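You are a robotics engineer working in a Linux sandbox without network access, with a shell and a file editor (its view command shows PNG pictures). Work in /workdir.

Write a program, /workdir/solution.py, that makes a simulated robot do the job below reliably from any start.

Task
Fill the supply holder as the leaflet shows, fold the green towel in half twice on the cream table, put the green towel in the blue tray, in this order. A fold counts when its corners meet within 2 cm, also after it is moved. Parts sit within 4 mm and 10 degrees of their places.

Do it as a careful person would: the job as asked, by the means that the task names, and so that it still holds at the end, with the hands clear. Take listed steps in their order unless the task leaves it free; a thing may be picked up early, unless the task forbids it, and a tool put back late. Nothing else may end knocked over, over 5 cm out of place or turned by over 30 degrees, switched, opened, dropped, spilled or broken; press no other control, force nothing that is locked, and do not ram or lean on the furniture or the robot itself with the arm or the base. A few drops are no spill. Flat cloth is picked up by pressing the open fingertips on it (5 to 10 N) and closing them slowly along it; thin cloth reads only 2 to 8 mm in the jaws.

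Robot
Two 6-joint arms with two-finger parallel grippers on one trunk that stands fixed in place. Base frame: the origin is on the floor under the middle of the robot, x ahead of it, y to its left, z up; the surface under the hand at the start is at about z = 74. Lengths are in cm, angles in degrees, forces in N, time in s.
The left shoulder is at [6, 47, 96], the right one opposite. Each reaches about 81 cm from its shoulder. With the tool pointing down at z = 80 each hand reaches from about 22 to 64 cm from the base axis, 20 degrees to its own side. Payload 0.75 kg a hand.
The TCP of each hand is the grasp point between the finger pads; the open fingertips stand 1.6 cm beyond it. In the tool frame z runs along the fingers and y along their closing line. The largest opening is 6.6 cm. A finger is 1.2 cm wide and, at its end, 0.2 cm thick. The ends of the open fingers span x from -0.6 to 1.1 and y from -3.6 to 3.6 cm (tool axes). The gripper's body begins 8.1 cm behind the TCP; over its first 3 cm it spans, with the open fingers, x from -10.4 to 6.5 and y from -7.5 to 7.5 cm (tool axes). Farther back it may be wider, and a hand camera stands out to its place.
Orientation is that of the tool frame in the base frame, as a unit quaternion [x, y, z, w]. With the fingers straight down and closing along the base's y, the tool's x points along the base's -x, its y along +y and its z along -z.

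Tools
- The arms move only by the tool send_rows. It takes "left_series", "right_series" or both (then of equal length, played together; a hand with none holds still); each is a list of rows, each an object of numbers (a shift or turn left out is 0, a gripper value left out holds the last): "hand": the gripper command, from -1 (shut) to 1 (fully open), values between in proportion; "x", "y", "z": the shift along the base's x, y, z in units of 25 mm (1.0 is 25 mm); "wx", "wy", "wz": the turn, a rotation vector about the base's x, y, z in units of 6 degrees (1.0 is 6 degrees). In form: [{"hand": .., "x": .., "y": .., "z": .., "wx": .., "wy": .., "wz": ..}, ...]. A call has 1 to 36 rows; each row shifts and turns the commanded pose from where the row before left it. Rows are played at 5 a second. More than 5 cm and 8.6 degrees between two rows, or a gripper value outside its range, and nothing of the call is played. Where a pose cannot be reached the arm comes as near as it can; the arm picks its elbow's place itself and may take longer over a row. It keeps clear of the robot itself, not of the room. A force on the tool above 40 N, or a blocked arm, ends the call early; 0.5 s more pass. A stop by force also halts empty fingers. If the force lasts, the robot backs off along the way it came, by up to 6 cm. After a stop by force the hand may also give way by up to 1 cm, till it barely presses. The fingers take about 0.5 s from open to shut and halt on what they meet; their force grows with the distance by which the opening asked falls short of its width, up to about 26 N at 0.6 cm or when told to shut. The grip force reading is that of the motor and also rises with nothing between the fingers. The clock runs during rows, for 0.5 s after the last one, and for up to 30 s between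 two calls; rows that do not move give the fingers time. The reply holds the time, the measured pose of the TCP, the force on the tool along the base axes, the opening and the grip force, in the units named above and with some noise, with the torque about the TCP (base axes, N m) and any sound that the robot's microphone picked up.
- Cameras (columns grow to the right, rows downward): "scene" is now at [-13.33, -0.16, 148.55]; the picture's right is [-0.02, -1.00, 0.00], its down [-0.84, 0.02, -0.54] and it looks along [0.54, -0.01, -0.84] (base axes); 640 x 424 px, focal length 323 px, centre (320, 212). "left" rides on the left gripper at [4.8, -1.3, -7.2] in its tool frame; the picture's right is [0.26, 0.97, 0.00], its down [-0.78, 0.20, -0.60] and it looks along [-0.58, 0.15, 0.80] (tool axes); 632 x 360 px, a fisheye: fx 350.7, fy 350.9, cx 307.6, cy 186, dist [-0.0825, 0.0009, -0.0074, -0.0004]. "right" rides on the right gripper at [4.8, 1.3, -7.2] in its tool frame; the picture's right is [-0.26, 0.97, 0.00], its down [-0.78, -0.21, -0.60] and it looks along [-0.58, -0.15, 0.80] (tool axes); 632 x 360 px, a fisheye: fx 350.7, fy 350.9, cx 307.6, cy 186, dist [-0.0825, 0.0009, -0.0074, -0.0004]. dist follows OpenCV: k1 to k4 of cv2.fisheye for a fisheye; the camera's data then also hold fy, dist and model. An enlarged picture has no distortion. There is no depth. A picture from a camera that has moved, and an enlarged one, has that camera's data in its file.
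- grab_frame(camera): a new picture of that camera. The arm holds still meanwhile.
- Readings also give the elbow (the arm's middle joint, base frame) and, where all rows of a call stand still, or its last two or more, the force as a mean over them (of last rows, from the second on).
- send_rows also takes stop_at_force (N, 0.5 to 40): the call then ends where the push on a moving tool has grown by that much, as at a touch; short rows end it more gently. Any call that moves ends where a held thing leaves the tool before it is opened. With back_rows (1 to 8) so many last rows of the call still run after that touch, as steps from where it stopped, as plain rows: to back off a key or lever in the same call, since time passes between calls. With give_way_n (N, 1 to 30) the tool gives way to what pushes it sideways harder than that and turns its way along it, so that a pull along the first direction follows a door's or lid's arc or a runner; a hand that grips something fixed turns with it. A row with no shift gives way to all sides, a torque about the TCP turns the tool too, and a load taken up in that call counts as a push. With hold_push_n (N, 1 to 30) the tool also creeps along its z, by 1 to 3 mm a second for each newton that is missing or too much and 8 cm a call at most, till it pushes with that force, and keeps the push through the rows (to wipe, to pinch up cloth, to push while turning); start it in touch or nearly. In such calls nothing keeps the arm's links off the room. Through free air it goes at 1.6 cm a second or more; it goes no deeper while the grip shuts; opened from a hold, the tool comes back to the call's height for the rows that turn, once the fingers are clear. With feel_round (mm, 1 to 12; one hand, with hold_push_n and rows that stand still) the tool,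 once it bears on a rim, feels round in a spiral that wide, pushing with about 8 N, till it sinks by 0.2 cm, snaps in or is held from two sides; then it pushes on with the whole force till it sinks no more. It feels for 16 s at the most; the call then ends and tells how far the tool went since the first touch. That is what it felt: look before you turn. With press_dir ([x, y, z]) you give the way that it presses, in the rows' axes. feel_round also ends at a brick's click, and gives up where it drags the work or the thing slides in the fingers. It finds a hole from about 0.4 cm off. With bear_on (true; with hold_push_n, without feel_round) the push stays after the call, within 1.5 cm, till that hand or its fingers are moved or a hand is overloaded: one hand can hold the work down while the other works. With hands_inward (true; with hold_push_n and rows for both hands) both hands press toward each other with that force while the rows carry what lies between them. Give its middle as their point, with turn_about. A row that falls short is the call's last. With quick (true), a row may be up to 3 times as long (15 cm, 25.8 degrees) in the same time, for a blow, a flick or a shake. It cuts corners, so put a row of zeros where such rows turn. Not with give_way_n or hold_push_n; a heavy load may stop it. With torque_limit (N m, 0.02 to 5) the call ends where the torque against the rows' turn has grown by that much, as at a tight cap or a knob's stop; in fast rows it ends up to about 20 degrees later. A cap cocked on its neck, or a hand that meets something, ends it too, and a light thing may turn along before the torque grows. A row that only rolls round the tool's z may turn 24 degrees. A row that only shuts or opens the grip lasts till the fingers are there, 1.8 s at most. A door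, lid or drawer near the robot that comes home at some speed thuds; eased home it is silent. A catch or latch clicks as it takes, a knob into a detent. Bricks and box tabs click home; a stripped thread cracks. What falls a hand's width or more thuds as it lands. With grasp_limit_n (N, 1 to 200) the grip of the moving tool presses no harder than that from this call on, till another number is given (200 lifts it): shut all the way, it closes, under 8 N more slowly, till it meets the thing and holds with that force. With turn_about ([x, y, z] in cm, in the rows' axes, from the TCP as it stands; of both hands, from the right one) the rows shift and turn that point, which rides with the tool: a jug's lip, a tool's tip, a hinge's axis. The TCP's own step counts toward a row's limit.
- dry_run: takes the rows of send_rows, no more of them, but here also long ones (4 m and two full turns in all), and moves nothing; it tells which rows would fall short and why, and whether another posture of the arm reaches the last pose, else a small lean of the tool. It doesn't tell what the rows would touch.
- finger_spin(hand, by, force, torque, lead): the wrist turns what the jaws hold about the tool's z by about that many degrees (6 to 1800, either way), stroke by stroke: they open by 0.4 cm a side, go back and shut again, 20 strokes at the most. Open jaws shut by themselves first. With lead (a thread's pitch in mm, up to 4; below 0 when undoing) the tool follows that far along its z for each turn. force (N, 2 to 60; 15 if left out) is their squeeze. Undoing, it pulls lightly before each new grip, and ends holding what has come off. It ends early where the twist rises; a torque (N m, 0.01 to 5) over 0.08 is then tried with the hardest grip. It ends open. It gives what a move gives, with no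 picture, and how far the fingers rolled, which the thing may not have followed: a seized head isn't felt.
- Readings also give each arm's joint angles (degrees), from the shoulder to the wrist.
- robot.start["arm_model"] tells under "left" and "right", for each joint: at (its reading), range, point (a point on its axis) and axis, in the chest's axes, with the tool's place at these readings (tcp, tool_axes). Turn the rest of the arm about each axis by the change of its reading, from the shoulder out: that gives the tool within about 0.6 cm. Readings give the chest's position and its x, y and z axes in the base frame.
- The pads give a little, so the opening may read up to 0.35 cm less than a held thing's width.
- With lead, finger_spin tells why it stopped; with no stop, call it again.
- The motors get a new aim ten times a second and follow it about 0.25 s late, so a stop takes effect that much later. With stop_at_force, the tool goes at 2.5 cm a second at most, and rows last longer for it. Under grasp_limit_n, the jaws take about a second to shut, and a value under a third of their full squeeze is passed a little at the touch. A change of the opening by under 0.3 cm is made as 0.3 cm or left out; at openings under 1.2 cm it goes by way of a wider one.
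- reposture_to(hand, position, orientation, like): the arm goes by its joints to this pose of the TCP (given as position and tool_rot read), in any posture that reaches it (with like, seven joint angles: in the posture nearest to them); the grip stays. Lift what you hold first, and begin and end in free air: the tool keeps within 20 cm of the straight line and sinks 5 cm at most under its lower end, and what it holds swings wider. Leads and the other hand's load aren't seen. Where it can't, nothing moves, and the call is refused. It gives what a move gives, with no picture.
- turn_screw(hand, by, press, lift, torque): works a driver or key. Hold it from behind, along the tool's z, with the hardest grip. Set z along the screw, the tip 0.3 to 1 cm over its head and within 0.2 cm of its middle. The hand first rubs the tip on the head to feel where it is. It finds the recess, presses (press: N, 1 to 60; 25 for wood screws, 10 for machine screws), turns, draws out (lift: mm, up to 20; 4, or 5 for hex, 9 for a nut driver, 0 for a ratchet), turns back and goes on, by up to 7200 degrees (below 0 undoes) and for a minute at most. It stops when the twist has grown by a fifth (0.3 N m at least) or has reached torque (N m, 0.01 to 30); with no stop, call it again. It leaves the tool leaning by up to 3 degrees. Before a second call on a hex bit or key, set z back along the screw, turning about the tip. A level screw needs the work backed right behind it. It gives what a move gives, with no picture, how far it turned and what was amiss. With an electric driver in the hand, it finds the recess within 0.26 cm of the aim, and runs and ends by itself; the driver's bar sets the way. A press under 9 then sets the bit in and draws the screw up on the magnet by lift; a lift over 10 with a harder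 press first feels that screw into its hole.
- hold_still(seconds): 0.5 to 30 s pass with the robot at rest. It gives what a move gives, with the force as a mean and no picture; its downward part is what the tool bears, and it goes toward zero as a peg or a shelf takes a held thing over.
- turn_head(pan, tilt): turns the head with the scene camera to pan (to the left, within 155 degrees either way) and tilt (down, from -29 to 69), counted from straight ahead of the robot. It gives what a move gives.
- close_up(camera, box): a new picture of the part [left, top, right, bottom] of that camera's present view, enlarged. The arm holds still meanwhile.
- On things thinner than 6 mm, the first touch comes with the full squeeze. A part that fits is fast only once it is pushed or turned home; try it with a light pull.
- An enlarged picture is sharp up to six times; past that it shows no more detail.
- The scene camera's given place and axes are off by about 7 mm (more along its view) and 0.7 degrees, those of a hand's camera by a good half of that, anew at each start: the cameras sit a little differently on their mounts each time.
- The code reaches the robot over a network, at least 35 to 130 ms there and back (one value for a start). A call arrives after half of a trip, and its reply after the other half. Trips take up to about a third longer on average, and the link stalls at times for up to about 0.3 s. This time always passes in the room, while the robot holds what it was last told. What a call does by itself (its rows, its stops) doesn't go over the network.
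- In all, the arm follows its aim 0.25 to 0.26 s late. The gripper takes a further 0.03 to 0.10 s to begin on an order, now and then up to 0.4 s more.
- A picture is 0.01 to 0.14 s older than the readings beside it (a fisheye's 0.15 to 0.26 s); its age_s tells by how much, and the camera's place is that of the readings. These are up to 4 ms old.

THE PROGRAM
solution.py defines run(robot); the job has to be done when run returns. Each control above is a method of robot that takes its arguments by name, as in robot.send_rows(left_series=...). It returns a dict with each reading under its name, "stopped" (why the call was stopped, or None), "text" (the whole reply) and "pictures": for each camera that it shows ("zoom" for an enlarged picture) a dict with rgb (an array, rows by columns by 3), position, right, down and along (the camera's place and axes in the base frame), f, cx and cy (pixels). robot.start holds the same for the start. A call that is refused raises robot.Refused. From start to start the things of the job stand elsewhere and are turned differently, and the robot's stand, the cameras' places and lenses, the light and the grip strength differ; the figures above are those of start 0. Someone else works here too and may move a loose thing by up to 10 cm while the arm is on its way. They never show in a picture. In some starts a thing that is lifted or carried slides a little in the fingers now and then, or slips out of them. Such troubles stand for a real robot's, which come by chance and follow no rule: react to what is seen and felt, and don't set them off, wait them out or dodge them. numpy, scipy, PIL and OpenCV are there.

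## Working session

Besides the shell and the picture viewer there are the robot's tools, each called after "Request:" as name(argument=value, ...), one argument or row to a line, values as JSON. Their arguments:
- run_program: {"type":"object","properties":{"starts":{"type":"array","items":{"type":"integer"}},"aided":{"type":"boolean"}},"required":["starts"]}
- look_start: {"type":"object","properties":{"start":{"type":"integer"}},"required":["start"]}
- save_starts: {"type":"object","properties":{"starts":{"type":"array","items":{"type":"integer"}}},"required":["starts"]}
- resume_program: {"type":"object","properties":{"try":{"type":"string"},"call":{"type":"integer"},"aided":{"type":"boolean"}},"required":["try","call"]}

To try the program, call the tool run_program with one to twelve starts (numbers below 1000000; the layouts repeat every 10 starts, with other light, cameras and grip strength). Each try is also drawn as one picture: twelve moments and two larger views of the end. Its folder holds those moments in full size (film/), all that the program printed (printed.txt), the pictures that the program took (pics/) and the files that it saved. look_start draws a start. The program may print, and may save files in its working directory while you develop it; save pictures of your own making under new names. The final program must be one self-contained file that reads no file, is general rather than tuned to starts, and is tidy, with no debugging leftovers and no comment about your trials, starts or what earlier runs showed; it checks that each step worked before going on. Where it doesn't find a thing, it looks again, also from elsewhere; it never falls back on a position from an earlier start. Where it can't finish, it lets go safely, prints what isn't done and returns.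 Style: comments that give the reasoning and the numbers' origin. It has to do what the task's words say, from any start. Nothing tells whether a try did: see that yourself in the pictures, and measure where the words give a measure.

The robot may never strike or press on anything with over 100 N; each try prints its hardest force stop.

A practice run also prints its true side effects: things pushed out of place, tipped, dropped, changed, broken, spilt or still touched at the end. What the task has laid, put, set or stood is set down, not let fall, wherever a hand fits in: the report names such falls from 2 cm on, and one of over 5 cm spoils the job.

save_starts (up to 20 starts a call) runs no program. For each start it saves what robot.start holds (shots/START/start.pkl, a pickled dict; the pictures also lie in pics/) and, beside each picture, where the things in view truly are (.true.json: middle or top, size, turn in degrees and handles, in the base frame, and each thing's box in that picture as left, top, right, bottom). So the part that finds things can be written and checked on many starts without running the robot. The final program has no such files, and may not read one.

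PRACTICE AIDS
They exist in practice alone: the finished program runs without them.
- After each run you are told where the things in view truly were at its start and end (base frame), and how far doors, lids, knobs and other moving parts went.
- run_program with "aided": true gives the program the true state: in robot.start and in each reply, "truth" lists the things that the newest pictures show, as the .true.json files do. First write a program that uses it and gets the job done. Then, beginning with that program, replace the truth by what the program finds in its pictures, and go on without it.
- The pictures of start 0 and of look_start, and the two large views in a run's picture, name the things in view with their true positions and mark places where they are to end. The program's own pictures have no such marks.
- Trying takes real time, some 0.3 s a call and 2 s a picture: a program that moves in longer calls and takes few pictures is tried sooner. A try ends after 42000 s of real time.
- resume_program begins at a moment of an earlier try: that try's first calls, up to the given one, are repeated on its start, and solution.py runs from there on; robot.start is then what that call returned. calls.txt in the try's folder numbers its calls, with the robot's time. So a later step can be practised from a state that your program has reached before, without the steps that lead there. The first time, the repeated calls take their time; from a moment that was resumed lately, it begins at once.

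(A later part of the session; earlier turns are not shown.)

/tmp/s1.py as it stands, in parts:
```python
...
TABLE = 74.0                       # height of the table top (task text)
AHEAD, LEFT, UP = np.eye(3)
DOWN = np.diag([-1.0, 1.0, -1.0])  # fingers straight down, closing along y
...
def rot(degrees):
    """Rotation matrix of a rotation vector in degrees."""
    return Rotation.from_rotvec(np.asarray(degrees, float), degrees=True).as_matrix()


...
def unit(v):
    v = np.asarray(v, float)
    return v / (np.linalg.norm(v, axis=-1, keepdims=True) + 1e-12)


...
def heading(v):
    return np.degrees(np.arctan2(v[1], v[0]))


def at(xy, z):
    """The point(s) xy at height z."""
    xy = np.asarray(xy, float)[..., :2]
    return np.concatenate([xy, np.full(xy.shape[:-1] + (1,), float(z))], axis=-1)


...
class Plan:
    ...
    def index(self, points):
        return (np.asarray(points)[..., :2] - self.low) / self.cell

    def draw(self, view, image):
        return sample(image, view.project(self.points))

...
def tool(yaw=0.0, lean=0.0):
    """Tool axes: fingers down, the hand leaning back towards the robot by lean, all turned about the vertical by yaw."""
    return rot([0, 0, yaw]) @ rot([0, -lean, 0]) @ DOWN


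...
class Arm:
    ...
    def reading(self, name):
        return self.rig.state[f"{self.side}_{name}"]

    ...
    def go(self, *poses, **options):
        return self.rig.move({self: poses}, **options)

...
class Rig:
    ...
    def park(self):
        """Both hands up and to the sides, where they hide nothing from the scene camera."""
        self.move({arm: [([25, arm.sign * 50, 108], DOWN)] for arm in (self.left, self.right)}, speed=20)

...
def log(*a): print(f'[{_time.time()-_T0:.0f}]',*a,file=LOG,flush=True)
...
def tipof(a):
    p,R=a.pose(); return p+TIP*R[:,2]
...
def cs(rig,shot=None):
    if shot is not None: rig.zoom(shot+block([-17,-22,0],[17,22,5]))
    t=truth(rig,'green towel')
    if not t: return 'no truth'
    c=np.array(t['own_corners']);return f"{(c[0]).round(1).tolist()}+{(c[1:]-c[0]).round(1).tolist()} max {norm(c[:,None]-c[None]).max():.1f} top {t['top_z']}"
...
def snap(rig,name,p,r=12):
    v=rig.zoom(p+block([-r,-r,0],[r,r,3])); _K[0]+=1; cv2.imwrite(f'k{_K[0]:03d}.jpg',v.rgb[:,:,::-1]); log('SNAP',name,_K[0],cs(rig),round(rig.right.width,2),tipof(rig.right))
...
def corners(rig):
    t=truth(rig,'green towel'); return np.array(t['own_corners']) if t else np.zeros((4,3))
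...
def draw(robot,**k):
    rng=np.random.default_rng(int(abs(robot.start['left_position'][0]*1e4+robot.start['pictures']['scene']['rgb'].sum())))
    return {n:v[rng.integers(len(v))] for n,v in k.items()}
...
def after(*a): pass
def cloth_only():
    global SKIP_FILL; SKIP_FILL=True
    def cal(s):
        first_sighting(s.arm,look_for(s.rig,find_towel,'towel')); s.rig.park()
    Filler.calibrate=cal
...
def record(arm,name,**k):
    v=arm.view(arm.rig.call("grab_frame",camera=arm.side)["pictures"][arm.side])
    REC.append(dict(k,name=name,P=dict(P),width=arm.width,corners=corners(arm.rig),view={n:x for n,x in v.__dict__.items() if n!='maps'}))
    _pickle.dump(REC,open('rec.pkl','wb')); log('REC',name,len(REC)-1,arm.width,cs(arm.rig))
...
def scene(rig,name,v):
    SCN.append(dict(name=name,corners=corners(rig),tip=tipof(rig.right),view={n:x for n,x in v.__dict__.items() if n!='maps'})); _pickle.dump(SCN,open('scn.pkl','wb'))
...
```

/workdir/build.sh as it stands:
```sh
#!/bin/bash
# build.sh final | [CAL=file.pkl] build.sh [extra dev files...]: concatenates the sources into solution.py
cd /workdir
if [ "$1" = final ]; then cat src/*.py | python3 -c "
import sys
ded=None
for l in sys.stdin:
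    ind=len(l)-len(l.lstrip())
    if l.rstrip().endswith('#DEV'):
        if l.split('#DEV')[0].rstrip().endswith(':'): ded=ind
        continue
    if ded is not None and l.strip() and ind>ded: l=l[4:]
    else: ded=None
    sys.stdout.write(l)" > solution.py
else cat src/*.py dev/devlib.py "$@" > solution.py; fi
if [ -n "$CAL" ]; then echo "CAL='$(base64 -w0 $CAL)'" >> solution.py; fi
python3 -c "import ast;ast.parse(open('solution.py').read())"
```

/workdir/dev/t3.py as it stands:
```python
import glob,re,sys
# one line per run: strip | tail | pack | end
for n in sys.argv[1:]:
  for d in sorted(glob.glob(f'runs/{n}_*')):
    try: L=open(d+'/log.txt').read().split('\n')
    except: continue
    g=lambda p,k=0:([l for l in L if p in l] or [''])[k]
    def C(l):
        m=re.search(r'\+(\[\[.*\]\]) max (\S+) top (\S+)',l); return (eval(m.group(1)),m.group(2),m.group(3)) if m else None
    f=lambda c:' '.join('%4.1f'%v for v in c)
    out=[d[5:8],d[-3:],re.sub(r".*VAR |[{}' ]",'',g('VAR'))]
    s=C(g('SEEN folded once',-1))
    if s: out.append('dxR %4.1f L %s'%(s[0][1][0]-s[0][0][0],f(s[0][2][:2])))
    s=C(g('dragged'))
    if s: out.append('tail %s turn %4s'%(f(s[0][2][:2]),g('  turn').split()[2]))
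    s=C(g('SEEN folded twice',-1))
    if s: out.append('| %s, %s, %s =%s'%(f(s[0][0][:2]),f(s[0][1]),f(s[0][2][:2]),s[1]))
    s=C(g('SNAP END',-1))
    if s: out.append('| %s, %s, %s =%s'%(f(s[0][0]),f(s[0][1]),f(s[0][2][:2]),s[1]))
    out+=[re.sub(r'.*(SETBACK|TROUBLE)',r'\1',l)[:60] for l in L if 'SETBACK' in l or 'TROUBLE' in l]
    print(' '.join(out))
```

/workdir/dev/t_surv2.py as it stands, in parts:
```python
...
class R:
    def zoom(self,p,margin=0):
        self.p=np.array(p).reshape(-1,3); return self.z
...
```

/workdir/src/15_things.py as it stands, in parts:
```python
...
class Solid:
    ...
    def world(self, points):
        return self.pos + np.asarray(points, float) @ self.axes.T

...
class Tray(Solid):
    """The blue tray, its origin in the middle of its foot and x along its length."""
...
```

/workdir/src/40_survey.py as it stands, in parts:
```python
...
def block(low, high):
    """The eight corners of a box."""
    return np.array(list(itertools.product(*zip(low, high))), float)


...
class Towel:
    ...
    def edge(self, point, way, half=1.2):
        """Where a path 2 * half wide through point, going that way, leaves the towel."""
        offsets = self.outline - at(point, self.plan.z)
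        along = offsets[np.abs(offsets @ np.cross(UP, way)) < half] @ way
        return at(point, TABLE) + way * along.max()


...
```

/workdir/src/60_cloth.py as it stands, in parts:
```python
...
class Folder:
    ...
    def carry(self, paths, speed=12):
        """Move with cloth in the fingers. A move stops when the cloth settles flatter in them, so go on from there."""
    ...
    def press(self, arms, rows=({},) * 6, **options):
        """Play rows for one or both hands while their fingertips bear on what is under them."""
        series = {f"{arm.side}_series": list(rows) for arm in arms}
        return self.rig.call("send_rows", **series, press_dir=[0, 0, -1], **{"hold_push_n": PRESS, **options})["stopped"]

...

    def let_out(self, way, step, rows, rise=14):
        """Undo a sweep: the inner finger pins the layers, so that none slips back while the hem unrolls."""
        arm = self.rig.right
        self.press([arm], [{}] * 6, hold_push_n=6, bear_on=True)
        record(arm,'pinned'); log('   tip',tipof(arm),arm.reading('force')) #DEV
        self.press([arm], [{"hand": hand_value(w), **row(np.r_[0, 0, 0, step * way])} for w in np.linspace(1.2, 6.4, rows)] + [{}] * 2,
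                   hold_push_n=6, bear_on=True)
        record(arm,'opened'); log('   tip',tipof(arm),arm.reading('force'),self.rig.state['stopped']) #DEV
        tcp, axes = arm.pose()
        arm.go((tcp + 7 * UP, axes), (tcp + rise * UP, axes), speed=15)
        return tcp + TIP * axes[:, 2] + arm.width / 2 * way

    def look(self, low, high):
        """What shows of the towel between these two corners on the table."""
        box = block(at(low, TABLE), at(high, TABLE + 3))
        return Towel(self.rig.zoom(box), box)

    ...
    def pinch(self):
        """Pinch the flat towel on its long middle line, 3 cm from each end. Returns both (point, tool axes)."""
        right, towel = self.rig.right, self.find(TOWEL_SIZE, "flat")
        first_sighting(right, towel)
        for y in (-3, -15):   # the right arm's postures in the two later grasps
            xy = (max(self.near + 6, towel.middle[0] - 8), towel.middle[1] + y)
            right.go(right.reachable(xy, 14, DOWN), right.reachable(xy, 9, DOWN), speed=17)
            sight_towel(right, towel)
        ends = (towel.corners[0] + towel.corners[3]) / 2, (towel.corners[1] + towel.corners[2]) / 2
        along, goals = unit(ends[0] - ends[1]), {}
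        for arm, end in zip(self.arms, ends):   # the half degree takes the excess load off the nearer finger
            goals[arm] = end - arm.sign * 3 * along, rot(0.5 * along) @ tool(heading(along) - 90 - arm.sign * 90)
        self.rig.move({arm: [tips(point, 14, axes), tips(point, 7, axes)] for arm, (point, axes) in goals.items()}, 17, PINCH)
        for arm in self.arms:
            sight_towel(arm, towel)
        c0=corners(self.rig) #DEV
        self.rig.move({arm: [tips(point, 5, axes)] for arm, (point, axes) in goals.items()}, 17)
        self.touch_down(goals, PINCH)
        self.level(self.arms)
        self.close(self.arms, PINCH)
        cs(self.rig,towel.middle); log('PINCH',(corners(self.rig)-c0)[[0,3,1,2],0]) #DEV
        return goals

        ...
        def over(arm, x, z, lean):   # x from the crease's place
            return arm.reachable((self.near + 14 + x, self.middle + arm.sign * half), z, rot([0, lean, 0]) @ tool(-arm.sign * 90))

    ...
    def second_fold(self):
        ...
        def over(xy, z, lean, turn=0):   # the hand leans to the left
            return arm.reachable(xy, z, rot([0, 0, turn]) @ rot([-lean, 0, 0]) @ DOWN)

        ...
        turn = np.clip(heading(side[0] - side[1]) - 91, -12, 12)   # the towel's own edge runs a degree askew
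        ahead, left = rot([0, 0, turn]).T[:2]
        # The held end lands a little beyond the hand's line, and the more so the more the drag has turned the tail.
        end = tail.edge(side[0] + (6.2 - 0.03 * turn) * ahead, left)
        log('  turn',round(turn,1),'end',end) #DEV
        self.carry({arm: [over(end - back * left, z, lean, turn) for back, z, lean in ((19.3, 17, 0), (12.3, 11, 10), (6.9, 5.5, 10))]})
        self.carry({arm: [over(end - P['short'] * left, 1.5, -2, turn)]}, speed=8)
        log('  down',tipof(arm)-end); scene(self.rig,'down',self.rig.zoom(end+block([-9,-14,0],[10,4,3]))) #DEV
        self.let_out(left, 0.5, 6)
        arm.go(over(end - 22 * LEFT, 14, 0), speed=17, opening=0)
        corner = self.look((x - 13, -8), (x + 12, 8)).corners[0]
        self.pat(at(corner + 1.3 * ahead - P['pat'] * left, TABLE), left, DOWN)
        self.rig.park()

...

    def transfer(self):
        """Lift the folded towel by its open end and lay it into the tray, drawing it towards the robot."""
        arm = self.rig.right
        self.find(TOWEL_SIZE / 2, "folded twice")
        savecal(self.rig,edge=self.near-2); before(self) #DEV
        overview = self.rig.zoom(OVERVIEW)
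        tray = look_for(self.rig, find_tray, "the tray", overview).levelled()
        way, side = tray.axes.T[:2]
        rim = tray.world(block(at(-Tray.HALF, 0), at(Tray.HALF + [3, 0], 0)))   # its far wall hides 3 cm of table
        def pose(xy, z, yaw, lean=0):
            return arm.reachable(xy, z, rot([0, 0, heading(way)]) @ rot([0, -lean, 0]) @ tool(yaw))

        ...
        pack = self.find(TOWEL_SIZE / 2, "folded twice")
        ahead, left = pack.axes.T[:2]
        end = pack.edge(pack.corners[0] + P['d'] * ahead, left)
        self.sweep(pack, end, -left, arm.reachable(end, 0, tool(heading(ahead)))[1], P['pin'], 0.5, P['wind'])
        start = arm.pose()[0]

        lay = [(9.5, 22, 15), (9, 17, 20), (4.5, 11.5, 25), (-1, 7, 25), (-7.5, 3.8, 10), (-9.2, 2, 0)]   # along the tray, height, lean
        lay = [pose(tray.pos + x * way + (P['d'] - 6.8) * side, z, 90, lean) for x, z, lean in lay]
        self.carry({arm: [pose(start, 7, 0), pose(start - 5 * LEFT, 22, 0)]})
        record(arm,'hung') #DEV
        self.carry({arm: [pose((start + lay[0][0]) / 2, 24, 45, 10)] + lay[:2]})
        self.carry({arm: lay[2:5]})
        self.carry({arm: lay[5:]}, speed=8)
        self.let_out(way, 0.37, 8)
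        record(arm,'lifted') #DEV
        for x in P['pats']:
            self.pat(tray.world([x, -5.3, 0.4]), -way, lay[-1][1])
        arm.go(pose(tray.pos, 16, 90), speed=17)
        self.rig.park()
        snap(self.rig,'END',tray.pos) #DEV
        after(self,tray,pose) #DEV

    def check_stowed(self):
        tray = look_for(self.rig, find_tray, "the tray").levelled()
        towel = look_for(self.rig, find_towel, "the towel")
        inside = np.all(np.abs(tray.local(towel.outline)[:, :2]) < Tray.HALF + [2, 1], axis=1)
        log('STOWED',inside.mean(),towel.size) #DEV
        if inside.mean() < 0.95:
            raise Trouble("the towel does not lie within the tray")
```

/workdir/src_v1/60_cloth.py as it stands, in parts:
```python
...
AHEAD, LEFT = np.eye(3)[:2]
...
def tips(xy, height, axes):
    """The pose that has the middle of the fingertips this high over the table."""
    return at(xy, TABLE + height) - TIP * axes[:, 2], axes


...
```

```bash
cd /workdir && python3 - <<'E'
s=open('src/60_cloth.py').read()
s=s.replace('''        along, goals = unit(ends[0] - ends[1]), {}
        for arm, end in zip(self.arms, ends):   # the half degree takes the excess load off the nearer finger
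            goals[arm] = end - arm.sign * 3 * along, rot(0.5 * along) @ tool(heading(along) - 90 - arm.sign * 90)
''','''        along, goals = unit(ends[0] - ends[1]), {}
        ahead = np.cross(along, UP)
        for arm, end in zip(self.arms, ends):
            middle = np.mean([towel.edge(end - arm.sign * 3 * along, way) for way in (ahead, -ahead)], axis=0)
            # Pressed down, the soft arm creeps 0.45 cm forward; the half degree takes the excess load off the nearer finger.
            goals[arm] = middle - 0.45 * ahead, rot(0.5 * along) @ tool(heading(along) - 90 - arm.sign * 90)
''')
s=s.replace('''        cs(self.rig,towel.middle); log('PINCH',(corners(self.rig)-c0)[[0,3,1,2],0]) #DEV
''','''        scene(self.rig,'pinched',self.rig.zoom(block(towel.outline.min(0),towel.outline.max(0)+[0,0,3]))); log('PINCH',(corners(self.rig)-c0)[[0,3,1,2],0]) #DEV
''')
a=s.index('        self.let_out(left, 0.5, 6)'); b=s.index('    def transfer(self):')
s=s[:a]+'''        self.let_out(left, 0.5, 6, 14)
        arm.go(over(end - 22 * LEFT, 14, 0), speed=17, opening=0)
        corner = self.look((x - 13, -8), (x + 12, 8)).corners[0]
        point = at(corner + 1.3 * ahead - P['pat'] * left, TABLE)
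        arm.go(*(tips(point - 2 * left, z, DOWN) for z in (7, 4)), speed=17)
        self.pat(point, DOWN, 2 * left)
        arm.go(tips(point, 7, DOWN), speed=12)
        self.rig.park()

    def pat(self, point, axes, stroke=np.zeros(3)):
        """The grip leaves the layers' ends bent up: come at them with this stroke and press them flat at the point."""
        arm, floor = self.rig.right, point[2] - TABLE
        log('  before pat',point,cs(self.rig)) #DEV
        arm.go(tips(point - stroke, floor + 3.5, axes), speed=12, opening=0)
        arm.go(tips(point - stroke, floor + 2.2, axes), tips(point, floor + 1.4, axes), speed=5)
        self.press([arm], hold_push_n=6, bear_on=True)
        log('   pat',tipof(arm)-point,arm.reading('force')); record(arm,'pat') #DEV
        arm.go(tips(point, floor + 3.5, axes), speed=12)

'''+s[b:]
s=s.replace("def let_out(self, way, step, rows, rise=14):","def let_out(self, way, step, rows, rise):")
s=s.replace('''        self.carry({arm: [pose(start, 7, 0), pose(start - 5 * LEFT, 22, 0)]})
''','''        self.carry({arm: [pose(start - P['lift'] * LEFT, 7, 0)]})
        scene(self.rig,'raised',self.rig.zoom(end+block([-9,-14,0],[12,4,8]))); record(arm,'raised') #DEV
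        self.carry({arm: [pose(start - 5 * LEFT, 22, 0)]})
''')
a=s.index('        self.let_out(way, 0.37, 8)'); b=s.index('    def check_stowed')
s=s[:a]+'''        pinned = at(self.let_out(way, 0.37, 8, 8) - 0.8 * side, TABLE + Tray.FLOOR)
        record(arm,'lifted') #DEV
        for back in P['pats']:
            self.pat(pinned - back * way, lay[-1][1])
        arm.go(pose(pinned, 10, 90), speed=12)
        record(arm,'patted') #DEV
        arm.go(pose(tray.pos, 16, 90), speed=17)
        self.rig.park()
        scene(self.rig,'end',self.rig.zoom(tray.world(block([-14,-11,0],[0,2,4])))); snap(self.rig,'END',tray.pos) #DEV
        after(self,tray,pose) #DEV

'''+s[b:]
open('src/60_cloth.py','w').write(s)
E
cat > dev/exp48.py <<'E'
_run=run
def run(robot):
    global P; cloth_only()
    P=draw(robot,gx=[6.0],xs=[0.],slack=[2.0],short=[4.0],pin2=[5.3],wind2=[0.3],thick2=[0.11],pat=[1.8],d=[2.5],pin=[6.0],wind=[1.5],lift=[0.],pats=[(1.8,3.2,4.4)]); log('VAR',{k:P[k] for k in('short',)})
    _run(robot)
E
./build.sh dev/exp48.py && python3 dev/mock.py | tail -3
```

```text
All done.
mock ok, calls 141
```

Request:
run_program(
  starts=[320,321,322,323,324,325,326,327,328,329,308,314],
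  aided=true,
)

```text
start 320: the program ran to its end; ended at 223 s after 186 calls; force stops 0; side effects: none; picture: runs/079_start320/film.png
truly, at the start (base frame, cm): green wire spool middle [43.4, 43.1, 75.5], turned -92.0 degrees; red wire spool middle [40.3, 54.5, 75.5], turned -176.0 degrees; black wire spool middle [36.3, 27.5, 75.5], turned -26.0 degrees; glue bottle middle [49.8, 50.3, 77.9], turned -51.0 degrees; blue fuse jar middle [36.3, 34.7, 76.1], turned -118.0 degrees; yellow grease pot middle [34.6, 42.6, 75.6], turned 12.0 degrees; green towel middle [42.1, 2.2, 74.1], its own corners [[26.1, 21.8, 74.1], [29.5, -18.2, 74.1], [57.2, -16.9, 74.1], [53.8, 23.0, 74.1]], 100% lying open; cream table top [60.0, 1.5, 74.0], turned -90.0 degrees; towel tray top [45.0, -33.0, 74.4], turned -90.0 degrees; leaflet middle [75.4, 29.7, 87.3], turned -102.0 degrees; blue tray middle [45.0, -33.0, 75.7], turned -90.0 degrees
truly, at the end (base frame, cm): green wire spool middle [43.4, 43.1, 75.5], turned -92.0 degrees; red wire spool middle [40.3, 54.5, 75.5], turned -176.0 degrees; black wire spool middle [36.3, 27.5, 75.5], turned -26.0 degrees; glue bottle middle [49.8, 50.3, 77.9], turned -51.0 degrees; blue fuse jar middle [36.3, 34.7, 76.1], turned -118.0 degrees; yellow grease pot middle [34.6, 42.6, 75.6], turned 12.0 degrees; green towel middle [45.6, -33.4, 74.9], its own corners [[36.4, -40.4, 74.5], [36.4, -40.0, 74.7], [36.2, -39.4, 75.3], [37.9, -39.8, 74.5]], 26% lying open; cream table top [60.0, 1.5, 74.0], turned -90.0 degrees; towel tray top [45.0, -33.0, 74.4], turned -90.0 degrees; blue tray middle [45.0, -33.0, 75.7], turned -90.0 degrees
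All done.

start 321: the program ran to its end; ended at 226 s after 185 calls; force stops 0; side effects: none; picture: runs/079_start321/film.png
truly, at the start (base frame, cm): green wire spool middle [42.2, 47.9, 75.5], turned -106.0 degrees; red wire spool middle [43.5, 39.5, 75.5], turned 169.0 degrees; black wire spool middle [41.1, 29.8, 75.5], turned 156.0 degrees; glue bottle middle [32.7, 34.9, 77.9], turned -107.0 degrees; blue fuse jar middle [29.2, 43.0, 76.1], turned 176.0 degrees; yellow grease pot middle [32.2, 53.2, 75.6], turned 138.0 degrees; green towel middle [50.4, 0.6, 74.1], its own corners [[35.0, 20.6, 74.1], [37.2, -19.4, 74.1], [64.9, -19.0, 74.1], [62.7, 21.1, 74.1]], 100% lying open; cream table top [60.0, 1.5, 74.0], turned -90.0 degrees; towel tray top [45.0, -33.0, 74.4], turned -90.0 degrees; leaflet middle [76.0, 32.2, 87.3], turned -95.0 degrees; blue tray middle [45.0, -33.0, 75.7], turned -90.0 degrees
truly, at the end (base frame, cm): green wire spool middle [42.2, 47.9, 75.5], turned -106.0 degrees; red wire spool middle [43.5, 39.5, 75.5], turned 169.0 degrees; black wire spool middle [41.1, 29.8, 75.5], turned 156.0 degrees; glue bottle middle [32.7, 34.9, 77.9], turned -107.0 degrees; blue fuse jar middle [29.2, 43.0, 76.1], turned 176.0 degrees; yellow grease pot middle [32.2, 53.2, 75.6], turned 138.0 degrees; green towel middle [45.1, -34.0, 75.0], its own corners [[38.3, -42.3, 74.9], [36.2, -40.8, 74.5], [35.7, -40.0, 75.6], [39.1, -41.1, 75.1]], 28% lying open; cream table top [60.0, 1.5, 74.0], turned -90.0 degrees; towel tray top [45.0, -33.0, 74.4], turned -90.0 degrees; blue tray middle [45.0, -33.0, 75.7], turned -90.0 degrees
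All done.

start 322: the program ran to its end; ended at 237 s after 189 calls; force stops 0; side effects: none; picture: runs/079_start322/film.png
truly, at the start (base frame, cm): green wire spool middle [55.9, 51.4, 75.5], turned 69.0 degrees; red wire spool middle [49.5, 28.3, 75.5], turned -66.0 degrees; black wire spool middle [38.4, 42.5, 75.5], turned -151.0 degrees; glue bottle middle [38.4, 33.8, 77.9], turned 65.0 degrees; blue fuse jar middle [33.7, 53.8, 76.1], turned 80.0 degrees; yellow grease pot middle [43.2, 53.1, 75.6], turned -28.0 degrees; green towel middle [51.9, 0.5, 74.1], its own corners [[34.6, 18.9, 74.1], [40.8, -20.8, 74.1], [68.3, -17.5, 74.1], [62.1, 22.1, 74.1]], 100% lying open; cream table top [65.0, 1.5, 74.0], turned -90.0 degrees; towel tray top [50.0, -33.0, 74.4], turned -90.0 degrees; blue tray middle [50.0, -33.0, 75.7], turned -90.0 degrees
truly, at the end (base frame, cm): green wire spool middle [55.9, 51.4, 75.5], turned 69.0 degrees; red wire spool middle [49.5, 28.3, 75.5], turned -66.0 degrees; black wire spool middle [38.4, 42.5, 75.5], turned -151.0 degrees; glue bottle middle [38.4, 33.8, 77.9], turned 65.0 degrees; blue fuse jar middle [33.7, 53.8, 76.1], turned 80.0 degrees; yellow grease pot middle [43.2, 53.1, 75.6], turned -28.0 degrees; green towel middle [51.5, -27.0, 75.7], its own corners [[41.8, -14.9, 74.1], [50.0, -26.9, 75.6], [40.6, -37.5, 74.5], [42.1, -18.1, 74.1]], 36% lying open; cream table top [65.0, 1.5, 74.0], turned -90.0 degrees; towel tray top [50.0, -33.0, 74.4], turned -90.0 degrees
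Stopped: the towel does not lie within the tray. Not done: put it in the tray.

start 323: the program ran to its end; ended at 230 s after 185 calls; force stops 0; side effects: none; picture: runs/079_start323/film.png
truly, at the start (base frame, cm): green wire spool middle [32.6, 54.3, 75.5], turned -175.0 degrees; red wire spool middle [37.7, 35.2, 75.5], turned -91.0 degrees; black wire spool middle [39.2, 27.8, 75.5], turned 89.0 degrees; glue bottle middle [47.2, 51.1, 77.9], turned -42.0 degrees; blue fuse jar middle [44.4, 42.1, 76.1], turned -132.0 degrees; yellow grease pot middle [30.3, 42.2, 75.6], turned -99.0 degrees; green towel middle [46.2, -1.3, 74.1], its own corners [[30.3, 18.3, 74.1], [33.5, -21.7, 74.1], [61.2, -20.5, 74.1], [58.0, 19.5, 74.1]], 100% lying open; cream table top [60.0, 1.5, 74.0], turned -90.0 degrees; towel tray top [45.0, -33.0, 74.4], turned -90.0 degrees; blue tray middle [45.0, -33.0, 75.7], turned -90.0 degrees
truly, at the end (base frame, cm): green wire spool middle [32.6, 54.3, 75.5], turned -175.0 degrees; red wire spool middle [37.7, 35.2, 75.5], turned -91.0 degrees; black wire spool middle [39.2, 27.8, 75.5], turned 89.0 degrees; glue bottle middle [47.2, 51.1, 77.9], turned -42.0 degrees; blue fuse jar middle [44.4, 42.1, 76.1], turned -132.0 degrees; yellow grease pot middle [30.3, 42.2, 75.6], turned -99.0 degrees; green towel middle [46.8, -33.5, 75.2], its own corners [[37.6, -39.8, 74.5], [36.2, -38.1, 74.5], [37.0, -39.5, 74.8], [39.1, -39.5, 74.5]], 25% lying open; cream table top [60.0, 1.5, 74.0], turned -90.0 degrees; towel tray top [45.0, -33.0, 74.4], turned -90.0 degrees; blue tray middle [45.0, -33.0, 75.7], turned -90.0 degrees
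All done.

start 324: the program ran to its end; ended at 234 s after 185 calls; force stops 0; side effects: none; picture: runs/079_start324/film.png
truly, at the start (base frame, cm): green wire spool middle [44.1, 29.9, 75.5], turned 84.0 degrees; red wire spool middle [34.8, 27.6, 75.5], turned 148.0 degrees; black wire spool middle [34.0, 43.8, 75.5], turned 72.0 degrees; glue bottle middle [42.9, 53.7, 77.9], turned -149.0 degrees; blue fuse jar middle [55.1, 51.4, 76.1], turned 86.0 degrees; yellow grease pot middle [30.4, 36.1, 75.6], turned 148.0 degrees; green towel middle [47.6, -1.1, 74.1], its own corners [[31.8, 18.6, 74.1], [34.8, -21.4, 74.1], [62.5, -20.4, 74.1], [59.5, 19.6, 74.1]], 100% lying open; cream table top [60.0, 1.5, 74.0], turned -90.0 degrees; towel tray top [45.0, -33.0, 74.4], turned -90.0 degrees
truly, at the end (base frame, cm): green wire spool middle [44.1, 29.9, 75.5], turned 84.0 degrees; red wire spool middle [34.8, 27.6, 75.5], turned 148.0 degrees; black wire spool middle [34.0, 43.8, 75.5], turned 72.0 degrees; glue bottle middle [42.9, 53.7, 77.9], turned -149.0 degrees; blue fuse jar middle [55.1, 51.4, 76.1], turned 86.0 degrees; yellow grease pot middle [30.4, 36.1, 75.6], turned 148.0 degrees; green towel middle [45.5, -35.4, 75.6], its own corners [[36.6, -40.6, 74.5], [35.9, -39.8, 75.8], [36.0, -39.3, 76.0], [38.5, -39.7, 75.0]], 23% lying open; cream table top [60.0, 1.5, 74.0], turned -90.0 degrees; towel tray top [45.0, -33.0, 74.4], turned -90.0 degrees; blue tray middle [45.0, -33.0, 75.7], turned -90.0 degrees
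All done.

start 325: the program ran to its end; ended at 227 s after 185 calls; force stops 0; side effects: none; picture: runs/079_start325/film.png
truly, at the start (base frame, cm): green wire spool middle [48.8, 53.8, 75.5], turned -96.0 degrees; red wire spool middle [43.5, 30.4, 75.5], turned 112.0 degrees; black wire spool middle [36.6, 29.2, 75.5], turned -179.0 degrees; glue bottle middle [39.0, 47.2, 77.9], turned -130.0 degrees; blue fuse jar middle [27.7, 30.0, 76.1], turned -71.0 degrees; yellow grease pot middle [38.1, 39.0, 75.6], turned 31.0 degrees; green towel middle [50.7, 0.0, 74.1], its own corners [[35.8, 20.4, 74.1], [37.0, -19.7, 74.1], [64.7, -19.9, 74.1], [63.5, 20.2, 74.1]], 100% lying open; cream table top [60.0, 1.5, 74.0], turned -90.0 degrees; towel tray top [45.0, -33.0, 74.4], turned -90.0 degrees; blue tray middle [45.0, -33.0, 75.7], turned -90.0 degrees
truly, at the end (base frame, cm): green wire spool middle [48.8, 53.8, 75.5], turned -96.0 degrees; red wire spool middle [43.5, 30.4, 75.5], turned 112.0 degrees; black wire spool middle [36.6, 29.2, 75.5], turned -179.0 degrees; glue bottle middle [39.0, 47.2, 77.9], turned -130.0 degrees; blue fuse jar middle [27.7, 30.0, 76.1], turned -71.0 degrees; yellow grease pot middle [38.1, 39.0, 75.6], turned 31.0 degrees; green towel middle [45.6, -33.2, 74.9], its own corners [[36.8, -41.0, 74.5], [37.0, -41.0, 74.7], [36.8, -40.3, 75.2], [38.4, -40.2, 74.5]], 27% lying open; cream table top [60.0, 1.5, 74.0], turned -90.0 degrees; towel tray top [45.0, -33.0, 74.4], turned -90.0 degrees; blue tray middle [45.0, -33.0, 75.7], turned -90.0 degrees
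All done.

start 326: the program ran to its end; ended at 238 s after 185 calls; force stops 0; side effects: none; picture: runs/079_start326/film.png
truly, at the start (base frame, cm): green wire spool middle [37.5, 50.0, 75.5], turned 9.0 degrees; red wire spool middle [33.7, 41.1, 75.5], turned 110.0 degrees; black wire spool middle [39.0, 30.3, 75.5], turned -22.0 degrees; glue bottle middle [30.3, 33.9, 77.9], turned 122.0 degrees; blue fuse jar middle [26.6, 51.8, 76.1], turned -160.0 degrees; yellow grease pot middle [26.1, 41.6, 75.6], turned 119.0 degrees; green towel middle [43.9, 1.6, 74.1], its own corners [[30.1, 22.7, 74.1], [29.3, -17.4, 74.1], [57.0, -19.0, 74.1], [57.8, 21.1, 74.1]], 100% lying open; cream table top [55.0, 1.5, 74.0], turned -90.0 degrees; towel tray top [40.0, -33.0, 74.4], turned -90.0 degrees; blue tray middle [40.0, -33.0, 75.7], turned -90.0 degrees; leaflet middle [71.9, 22.1, 87.3], turned -93.0 degrees
truly, at the end (base frame, cm): green wire spool middle [37.5, 50.0, 75.5], turned 9.0 degrees; red wire spool middle [33.7, 41.1, 75.5], turned 110.0 degrees; black wire spool middle [39.0, 30.3, 75.5], turned -22.0 degrees; glue bottle middle [30.3, 33.9, 77.9], turned 122.0 degrees; blue fuse jar middle [26.6, 51.8, 76.1], turned -160.0 degrees; yellow grease pot middle [26.1, 41.6, 75.6], turned 119.0 degrees; green towel middle [41.0, -33.2, 74.9], its own corners [[31.5, -40.4, 74.5], [31.8, -40.1, 74.7], [32.1, -39.5, 75.3], [33.1, -39.9, 74.5]], 27% lying open; cream table top [55.0, 1.5, 74.0], turned -90.0 degrees; towel tray top [40.0, -33.0, 74.4], turned -90.0 degrees; blue tray middle [40.0, -33.0, 75.7], turned -90.0 degrees
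All done.

start 327: the program ran to its end; ended at 239 s after 185 calls; force stops 0; side effects: none; picture: runs/079_start327/film.png
truly, at the start (base frame, cm): green wire spool middle [46.6, 47.5, 75.5], turned 171.0 degrees; red wire spool middle [42.5, 29.1, 75.5], turned -100.0 degrees; black wire spool middle [51.5, 30.7, 75.5], turned -166.0 degrees; glue bottle middle [49.1, 37.0, 77.9], turned -175.0 degrees; blue fuse jar middle [42.7, 37.4, 76.1], turned 32.0 degrees; yellow grease pot middle [62.8, 51.9, 75.6], turned 32.0 degrees; green towel middle [52.9, -1.1, 74.1], its own corners [[37.2, 18.7, 74.1], [40.0, -21.3, 74.1], [67.7, -20.4, 74.1], [64.9, 19.6, 74.1]], 100% lying open; cream table top [70.0, 1.5, 74.0], turned -90.0 degrees; towel tray top [55.0, -33.0, 74.4], turned -90.0 degrees; blue tray middle [55.0, -33.0, 75.7], turned -90.0 degrees
truly, at the end (base frame, cm): green wire spool middle [46.6, 47.5, 75.5], turned 171.0 degrees; red wire spool middle [42.5, 29.1, 75.5], turned -100.0 degrees; black wire spool middle [51.5, 30.7, 75.5], turned -166.0 degrees; glue bottle middle [49.1, 37.0, 77.9], turned -175.0 degrees; blue fuse jar middle [42.7, 37.4, 76.1], turned 32.0 degrees; yellow grease pot middle [62.8, 51.9, 75.6], turned 32.0 degrees; green towel middle [57.0, -34.8, 75.2], its own corners [[46.1, -39.6, 74.5], [46.5, -39.1, 74.7], [46.6, -39.7, 74.7], [49.9, -36.7, 74.5]], 26% lying open; cream table top [70.0, 1.5, 74.0], turned -90.0 degrees; towel tray top [55.0, -33.0, 74.4], turned -90.0 degrees
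All done.

start 328: the program ran to its end; ended at 235 s after 185 calls; force stops 0; side effects: none; picture: runs/079_start328/film.png
truly, at the start (base frame, cm): green wire spool middle [39.6, 51.2, 75.5], turned 84.0 degrees; red wire spool middle [38.2, 42.1, 75.5], turned 133.0 degrees; black wire spool middle [41.4, 32.9, 75.5], turned 86.0 degrees; glue bottle middle [31.3, 30.3, 77.9], turned 83.0 degrees; blue fuse jar middle [29.2, 47.0, 76.1], turned -40.0 degrees; yellow grease pot middle [50.5, 53.5, 75.6], turned 106.0 degrees; green towel middle [48.8, 1.0, 74.1], its own corners [[30.9, 18.9, 74.1], [38.4, -20.6, 74.1], [65.8, -16.5, 74.1], [58.3, 22.9, 74.1]], 100% lying open; cream table top [60.0, 1.5, 74.0], turned -90.0 degrees; towel tray top [45.0, -33.0, 74.4], turned -90.0 degrees; leaflet middle [74.4, 31.2, 87.3], turned -90.0 degrees
truly, at the end (base frame, cm): green wire spool middle [39.6, 51.2, 75.5], turned 84.0 degrees; red wire spool middle [38.2, 42.1, 75.5], turned 133.0 degrees; black wire spool middle [41.4, 32.9, 75.5], turned 86.0 degrees; glue bottle middle [31.3, 30.3, 77.9], turned 83.0 degrees; blue fuse jar middle [29.2, 47.0, 76.1], turned -40.0 degrees; yellow grease pot middle [50.5, 53.5, 75.6], turned 106.0 degrees; green towel middle [46.2, -33.2, 74.8], its own corners [[36.6, -40.0, 74.5], [37.0, -40.1, 74.9], [37.0, -39.9, 75.3], [38.1, -39.3, 74.5]], 26% lying open; cream table top [60.0, 1.5, 74.0], turned -90.0 degrees; towel tray top [45.0, -33.0, 74.4], turned -90.0 degrees; blue tray middle [45.0, -33.0, 75.7], turned -90.0 degrees
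All done.

start 329: the program ran to its end; ended at 228 s after 186 calls; force stops 0; side effects: none; picture: runs/079_start329/film.png
truly, at the start (base frame, cm): green wire spool middle [34.6, 45.2, 75.5], turned -155.0 degrees; red wire spool middle [45.6, 41.2, 75.5], turned 103.0 degrees; black wire spool middle [43.0, 30.3, 75.5], turned 171.0 degrees; glue bottle middle [30.0, 38.4, 77.9], turned 22.0 degrees; blue fuse jar middle [39.7, 55.8, 76.1], turned 141.0 degrees; yellow grease pot middle [34.4, 28.7, 75.6], turned -28.0 degrees; green towel middle [44.9, -0.4, 74.1], its own corners [[27.9, 18.3, 74.1], [33.4, -21.4, 74.1], [60.9, -18.7, 74.1], [55.5, 21.0, 74.1]], 100% lying open; cream table top [60.0, 1.5, 74.0], turned -90.0 degrees; towel tray top [45.0, -33.0, 74.4], turned -90.0 degrees; blue tray middle [45.0, -33.0, 75.7], turned -90.0 degrees; leaflet middle [80.1, 25.4, 87.3], turned -93.0 degrees
truly, at the end (base frame, cm): green wire spool middle [34.6, 45.2, 75.5], turned -155.0 degrees; red wire spool middle [45.6, 41.2, 75.5], turned 103.0 degrees; black wire spool middle [43.0, 30.3, 75.5], turned 171.0 degrees; glue bottle middle [30.0, 38.4, 77.9], turned 22.0 degrees; blue fuse jar middle [39.7, 55.8, 76.1], turned 141.0 degrees; yellow grease pot middle [34.4, 28.7, 75.6], turned -28.0 degrees; green towel middle [43.0, -34.0, 75.1], its own corners [[33.2, -40.8, 74.5], [33.9, -40.7, 74.9], [35.6, -41.6, 75.3], [35.6, -41.6, 74.9]], 28% lying open; cream table top [60.0, 1.5, 74.0], turned -90.0 degrees; towel tray top [45.0, -33.0, 74.4], turned -90.0 degrees; blue tray middle [45.0, -33.0, 75.7], turned -90.0 degrees
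All done.

start 308: the program ran to its end; ended at 232 s after 185 calls; force stops 0; side effects: none; picture: runs/079_start308/film.png
truly, at the start (base frame, cm): green wire spool middle [39.6, 51.2, 75.5], turned 84.0 degrees; red wire spool middle [38.2, 42.1, 75.5], turned 133.0 degrees; black wire spool middle [41.4, 32.9, 75.5], turned 86.0 degrees; glue bottle middle [31.3, 30.3, 77.9], turned 83.0 degrees; blue fuse jar middle [29.2, 47.0, 76.1], turned -40.0 degrees; yellow grease pot middle [50.5, 53.5, 75.6], turned 106.0 degrees; green towel middle [48.8, 1.0, 74.1], its own corners [[30.9, 18.9, 74.1], [38.4, -20.6, 74.1], [65.8, -16.5, 74.1], [58.3, 22.9, 74.1]], 100% lying open; cream table top [60.0, 1.5, 74.0], turned -90.0 degrees; towel tray top [45.0, -33.0, 74.4], turned -90.0 degrees; blue tray middle [45.0, -33.0, 75.7], turned -90.0 degrees; leaflet middle [74.4, 31.2, 87.3], turned -90.0 degrees
truly, at the end (base frame, cm): green wire spool middle [39.6, 51.2, 75.5], turned 84.0 degrees; red wire spool middle [38.2, 42.1, 75.5], turned 133.0 degrees; black wire spool middle [41.4, 32.9, 75.5], turned 86.0 degrees; glue bottle middle [31.3, 30.3, 77.9], turned 83.0 degrees; blue fuse jar middle [29.2, 47.0, 76.1], turned -40.0 degrees; yellow grease pot middle [50.5, 53.5, 75.6], turned 106.0 degrees; green towel middle [45.5, -34.6, 75.3], its own corners [[36.1, -39.9, 74.5], [34.0, -40.0, 74.8], [34.2, -39.7, 75.0], [51.1, -41.1, 74.5]], 27% lying open; cream table top [60.0, 1.5, 74.0], turned -90.0 degrees; towel tray top [45.0, -33.0, 74.4], turned -90.0 degrees; blue tray middle [45.0, -33.0, 75.7], turned -90.0 degrees
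All done.

start 314: the program ran to its end; ended at 238 s after 185 calls; force stops 0; side effects: none; picture: runs/079_start314/film.png
truly, at the start (base frame, cm): green wire spool middle [44.1, 29.9, 75.5], turned 84.0 degrees; red wire spool middle [34.8, 27.6, 75.5], turned 148.0 degrees; black wire spool middle [34.0, 43.8, 75.5], turned 72.0 degrees; glue bottle middle [42.9, 53.7, 77.9], turned -149.0 degrees; blue fuse jar middle [55.1, 51.4, 76.1], turned 86.0 degrees; yellow grease pot middle [30.4, 36.1, 75.6], turned 148.0 degrees; green towel middle [47.6, -1.1, 74.1], its own corners [[31.8, 18.6, 74.1], [34.8, -21.4, 74.1], [62.5, -20.4, 74.1], [59.5, 19.6, 74.1]], 100% lying open; cream table top [60.0, 1.5, 74.0], turned -90.0 degrees; towel tray top [45.0, -33.0, 74.4], turned -90.0 degrees; blue tray middle [45.0, -33.0, 75.7], turned -90.0 degrees
truly, at the end (base frame, cm): green wire spool middle [44.1, 29.9, 75.5], turned 84.0 degrees; red wire spool middle [34.8, 27.6, 75.5], turned 148.0 degrees; black wire spool middle [34.0, 43.8, 75.5], turned 72.0 degrees; glue bottle middle [42.9, 53.7, 77.9], turned -149.0 degrees; blue fuse jar middle [55.1, 51.4, 76.1], turned 86.0 degrees; yellow grease pot middle [30.4, 36.1, 75.6], turned 148.0 degrees; green towel middle [45.5, -32.9, 75.0], its own corners [[36.9, -41.0, 74.5], [38.1, -41.7, 75.0], [38.0, -41.6, 75.2], [40.3, -41.4, 74.5]], 28% lying open; cream table top [60.0, 1.5, 74.0], turned -90.0 degrees; towel tray top [45.0, -33.0, 74.4], turned -90.0 degrees; blue tray middle [45.0, -33.0, 75.7], turned -90.0 degrees
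All done.
```

```bash
cd /workdir; python3 dev/t3.py 079; python3 dev/t_f1.py 079 | cut -c1-200; cat dev/t_sw.py dev/recm2.py
```

```text
079 308 short:4.0 dxR  0.3 L  1.7 -1.4 tail  1.8 -1.5 turn -5.2 | -0.8 -1.6, -0.8 -2.0  0.8,  1.7 -1.5 =2.7 | -2.1 -0.1  0.3, -1.9  0.2  0.5, 15.0 -1.2 =17.1
079 314 short:4.0 dxR  0.4 L -0.4 -1.8 tail -0.3 -1.6 turn -9.3 | -0.5 -1.2, -0.5 -1.8  1.0, -0.3 -1.6 =2.1 |  1.2 -0.7  0.5,  1.1 -0.6  0.7,  3.4 -0.4 =3.4
079 320 short:4.0 dxR  0.4 L  0.3 -1.6 tail  0.4 -1.5 turn -6.2 |  0.1 -0.6,  0.2 -1.1  1.3,  0.2 -1.6 =1.7 |  0.0  0.4  0.2, -0.2  1.0  0.8,  1.5  0.6 =1.9
079 321 short:4.0 dxR  0.4 L -0.3 -1.8 tail -0.2 -1.5 turn -9.3 |  0.4 -0.2,  0.5 -0.7  1.3, -0.1 -1.6 =1.7 | -2.1  1.5 -0.4, -2.6  2.3  0.7,  0.8  1.2 =3.6
079 322 short:4.0 dxR  0.8 L -1.3 -2.8 tail -1.0 -2.4 turn -12.0 | -0.5 -2.3,  0.3 -1.4  1.2, -1.1 -2.7 =2.9 |  8.2 -12.0  1.5, -1.2 -22.6  0.4,  0.3 -3.2 =22.6 TROUBLE the towel does not lie within the tray
079 323 short:4.0 dxR  0.3 L  0.3 -1.6 tail  0.4 -1.4 turn -6.2 |  1.2  0.5,  0.5 -0.2  1.3,  0.4 -1.4 =2.1 | -1.4  1.7  0.0, -0.6  0.3  0.3,  1.5  0.3 =3.2
079 324 short:4.0 dxR  0.7 L  0.3 -1.6 tail  0.4 -1.5 turn -4.1 | -0.2 -1.0,  0.3 -1.4  1.2,  0.5 -1.5 =1.9 | -0.7  0.8  1.3, -0.6  1.3  1.5,  1.9  0.9 =2.7
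079 325 short:4.0 dxR  0.3 L  0.1 -1.5 tail  0.4 -1.3 turn -4.1 | -0.1 -0.5, -0.1 -1.0  1.0,  0.3 -1.3 =1.4 |  0.2  0.0  0.2,  0.0  0.7  0.7,  1.6  0.8 =1.8
079 326 short:4.0 dxR  0.4 L  0.3 -1.5 tail  0.4 -1.3 turn -5.2 |  0.3 -0.7,  0.5 -1.1  1.2,  0.3 -1.4 =1.7 |  0.3  0.3  0.2,  0.6  0.9  0.8,  1.6  0.5 =1.7
079 327 short:4.0 dxR  0.2 L  0.3 -1.5 tail  0.4 -1.3 turn -8.3 | -0.2 -1.1, -0.3 -1.5  0.7,  0.3 -1.4 =1.7 |  0.4  0.5  0.2,  0.5 -0.1  0.2,  3.8  2.9 =4.8
079 328 short:4.0 dxR  0.4 L  0.5 -1.5 tail  0.6 -1.4 turn -4.1 | -0.1 -1.0, -0.1 -1.4  1.0,  0.7 -1.4 =1.7 |  0.4 -0.1  0.4,  0.4  0.1  0.8,  1.5  0.7 =1.7
079 329 short:4.0 dxR  0.4 L  0.4 -1.5 tail  0.5 -1.4 turn -4.1 |  0.4 -0.9,  0.5 -1.3  1.2,  0.4 -1.5 =1.8 |  0.7  0.1  0.4,  2.4 -0.8  0.8,  2.4 -0.8 =2.7
079 308 pinch [ 3.0 -1.8  3.2 -1.6] sum [ 4.8  4.8] drift [ 0.4  0.3] w 0.5 0.45 lvl-mid [ 1.0 -0.4] closings 0 L [ 1.1 -1.4] R [ 0.9 -1.3] x 48
079 314 pinch [ 3.5 -1.5  3.3 -1.7] sum [ 5.0  5.0] drift [ 0.3  0.4] w 0.72 0.4 lvl-mid [ 0.5 -0.2] closings 0 L [-0.6 -1.8] R [ 0.3 -1.7] x 47
079 320 pinch [ 2.9 -2.1  3.0 -2.0] sum [ 5.0  5.0] drift [ 0.5  0.9] w 0.21 0.21 lvl-mid [ 0.3 -0.7] closings 1 L [ 0.2 -1.5] R [ 0.6 -1.3] x 42
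079 321 pinch [ 3.0 -1.9  2.6 -1.6] sum [ 4.9  4.2] drift [ 0.2  0.3] w 0.67 0.25 lvl-mid [ 0.2 -0.1] closings 0 L [-0.4 -1.7] R [ 0.6 -1.7] x 50
079 322 pinch [ 4.7 -2.0  2.5 -1.5] sum [ 6.7  4.0] drift [ 0.4  0.2] w 0.21 0.42 lvl-mid [ 0.4 -0.2] closings 0 L [-1.2 -2.8] R [ 1.1 -2.8] x 51
079 323 pinch [ 2.4 -2.4  2.6 -2.1] sum [ 4.8  4.7] drift [ 0.2  0.3] w 0.61 0.42 lvl-mid [ 0.2 -0.6] closings 0 L [ 0.3 -1.5] R [ 0.7 -1.4] x 46
079 324 pinch [ 3.2 -1.3  3.3 -1.7] sum [ 4.5  5.0] drift [ 0.5  0.4] w 0.48 0.41 lvl-mid [ 0.7 -0.1] closings 0 L [ 0.5 -1.6] R [ 1.2 -1.5] x 47
079 325 pinch [ 2.7 -2.0  2.8 -1.8] sum [ 4.7  4.6] drift [ 0.2  0.3] w 0.23 0.69 lvl-mid [ 0.2 -0.5] closings 0 L [ 0.1 -1.3] R [ 0.4 -1.3] x 50
079 326 pinch [ 2.9 -2.3  2.9 -1.7] sum [ 5.2  4.6] drift [ 0.5  0.4] w 0.23 0.23 lvl-mid [-0.1  0.2] closings 0 L [ 0.3 -1.5] R [ 0.5 -1.4] x 44
079 327 pinch [ 3.0 -1.6  3.2 -1.5] sum [ 4.6  4.7] drift [ 0.3  0.4] w 0.22 0.22 lvl-mid [ 0.8 -0.0] closings 0 L [ 0.2 -1.4] R [ 0.3 -1.2] x 52
079 328 pinch [ 2.8 -1.6  3.2 -1.8] sum [ 4.4  5.0] drift [ 0.3  0.4] w 0.55 0.24 lvl-mid [ 1.0 -0.5] closings 0 L [ 0.8 -1.4] R [ 0.5 -1.3] x 48
079 329 pinch [ 3.2 -1.8  3.3 -1.3] sum [ 5.0  4.6] drift [ 0.9  1.2] w 0.21 0.21 lvl-mid [ 0.4 -0.6] closings 1 L [ 0.5 -1.5] R [ 0.7 -1.4] x 44
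import pickle,numpy as np,glob,sys,re
from scipy.spatial.transform import Rotation as Ro
np.set_printoptions(precision=2,suppress=True,linewidth=220)
for n in sys.argv[1:]:
  for d in sorted(glob.glob(f'runs/{n}_*')):
    try: R=pickle.load(open(d+'/rec.pkl','rb'))
    except: continue
    L=open(d+'/log.txt').read().split('\n'); g=lambda p:next((l for l in L if p in l),'')
    a,b=R[0],R[1]; tip=lambda r:r['view']['tcp']+1.6*r['view']['tool'][:,2]
    rv=lambda r:Ro.from_matrix(r['view']['tool']@np.diag([-1,1,-1])).as_rotvec(degrees=True)
    c=a['corners']; e=a['edge']
    dr=re.search(r'\+\[(\[.*?\]), (\[.*?\]), (\[.*?\])\]',g('dragged')); x0=re.search(r'\[([\d.-]+), ([\d.-]+)',g('dragged')[6:])
    print(d[5:8],d[-3:],'dx %.1f'%(c[2,0]-c[1,0]),'lev',(tip(a)-e)[:2],'drift',(tip(b)-tip(a))[:2],'rot',rv(a),rv(b),'C1',(b['corners'][1]-c[1]),'C2',(b['corners'][2]-c[2]),'C0',(b['corners'][0]-c[0])[:2],'swing %.1f'%(float(x0.group(1))-c[0,0]),dr.group(3))
import pickle,sys,cv2,numpy as np
# recm2.py out cols scale run:idx ...
out,cols,sc=sys.argv[1],int(sys.argv[2]),float(sys.argv[3]); ims=[]
for a in sys.argv[4:]:
    n,st,i=a.split(':'); r=pickle.load(open(f'runs/{n}_start{st}/rec.pkl','rb'))[int(i)]
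    im=r['view']['rgb'][:,50:582,::-1].copy(); cv2.putText(im,f"{n} {st} {r['name']} {r['width']:.2f}",(100,20),0,.7,(255,0,255),2)
    ims.append(cv2.resize(im,None,fx=sc,fy=sc,interpolation=cv2.INTER_AREA))
ims+=[ims[0]*0]*(-len(ims)%cols)
cv2.imwrite(out,np.vstack([np.hstack(ims[i:i+cols]) for i in range(0,len(ims),cols)]))
```

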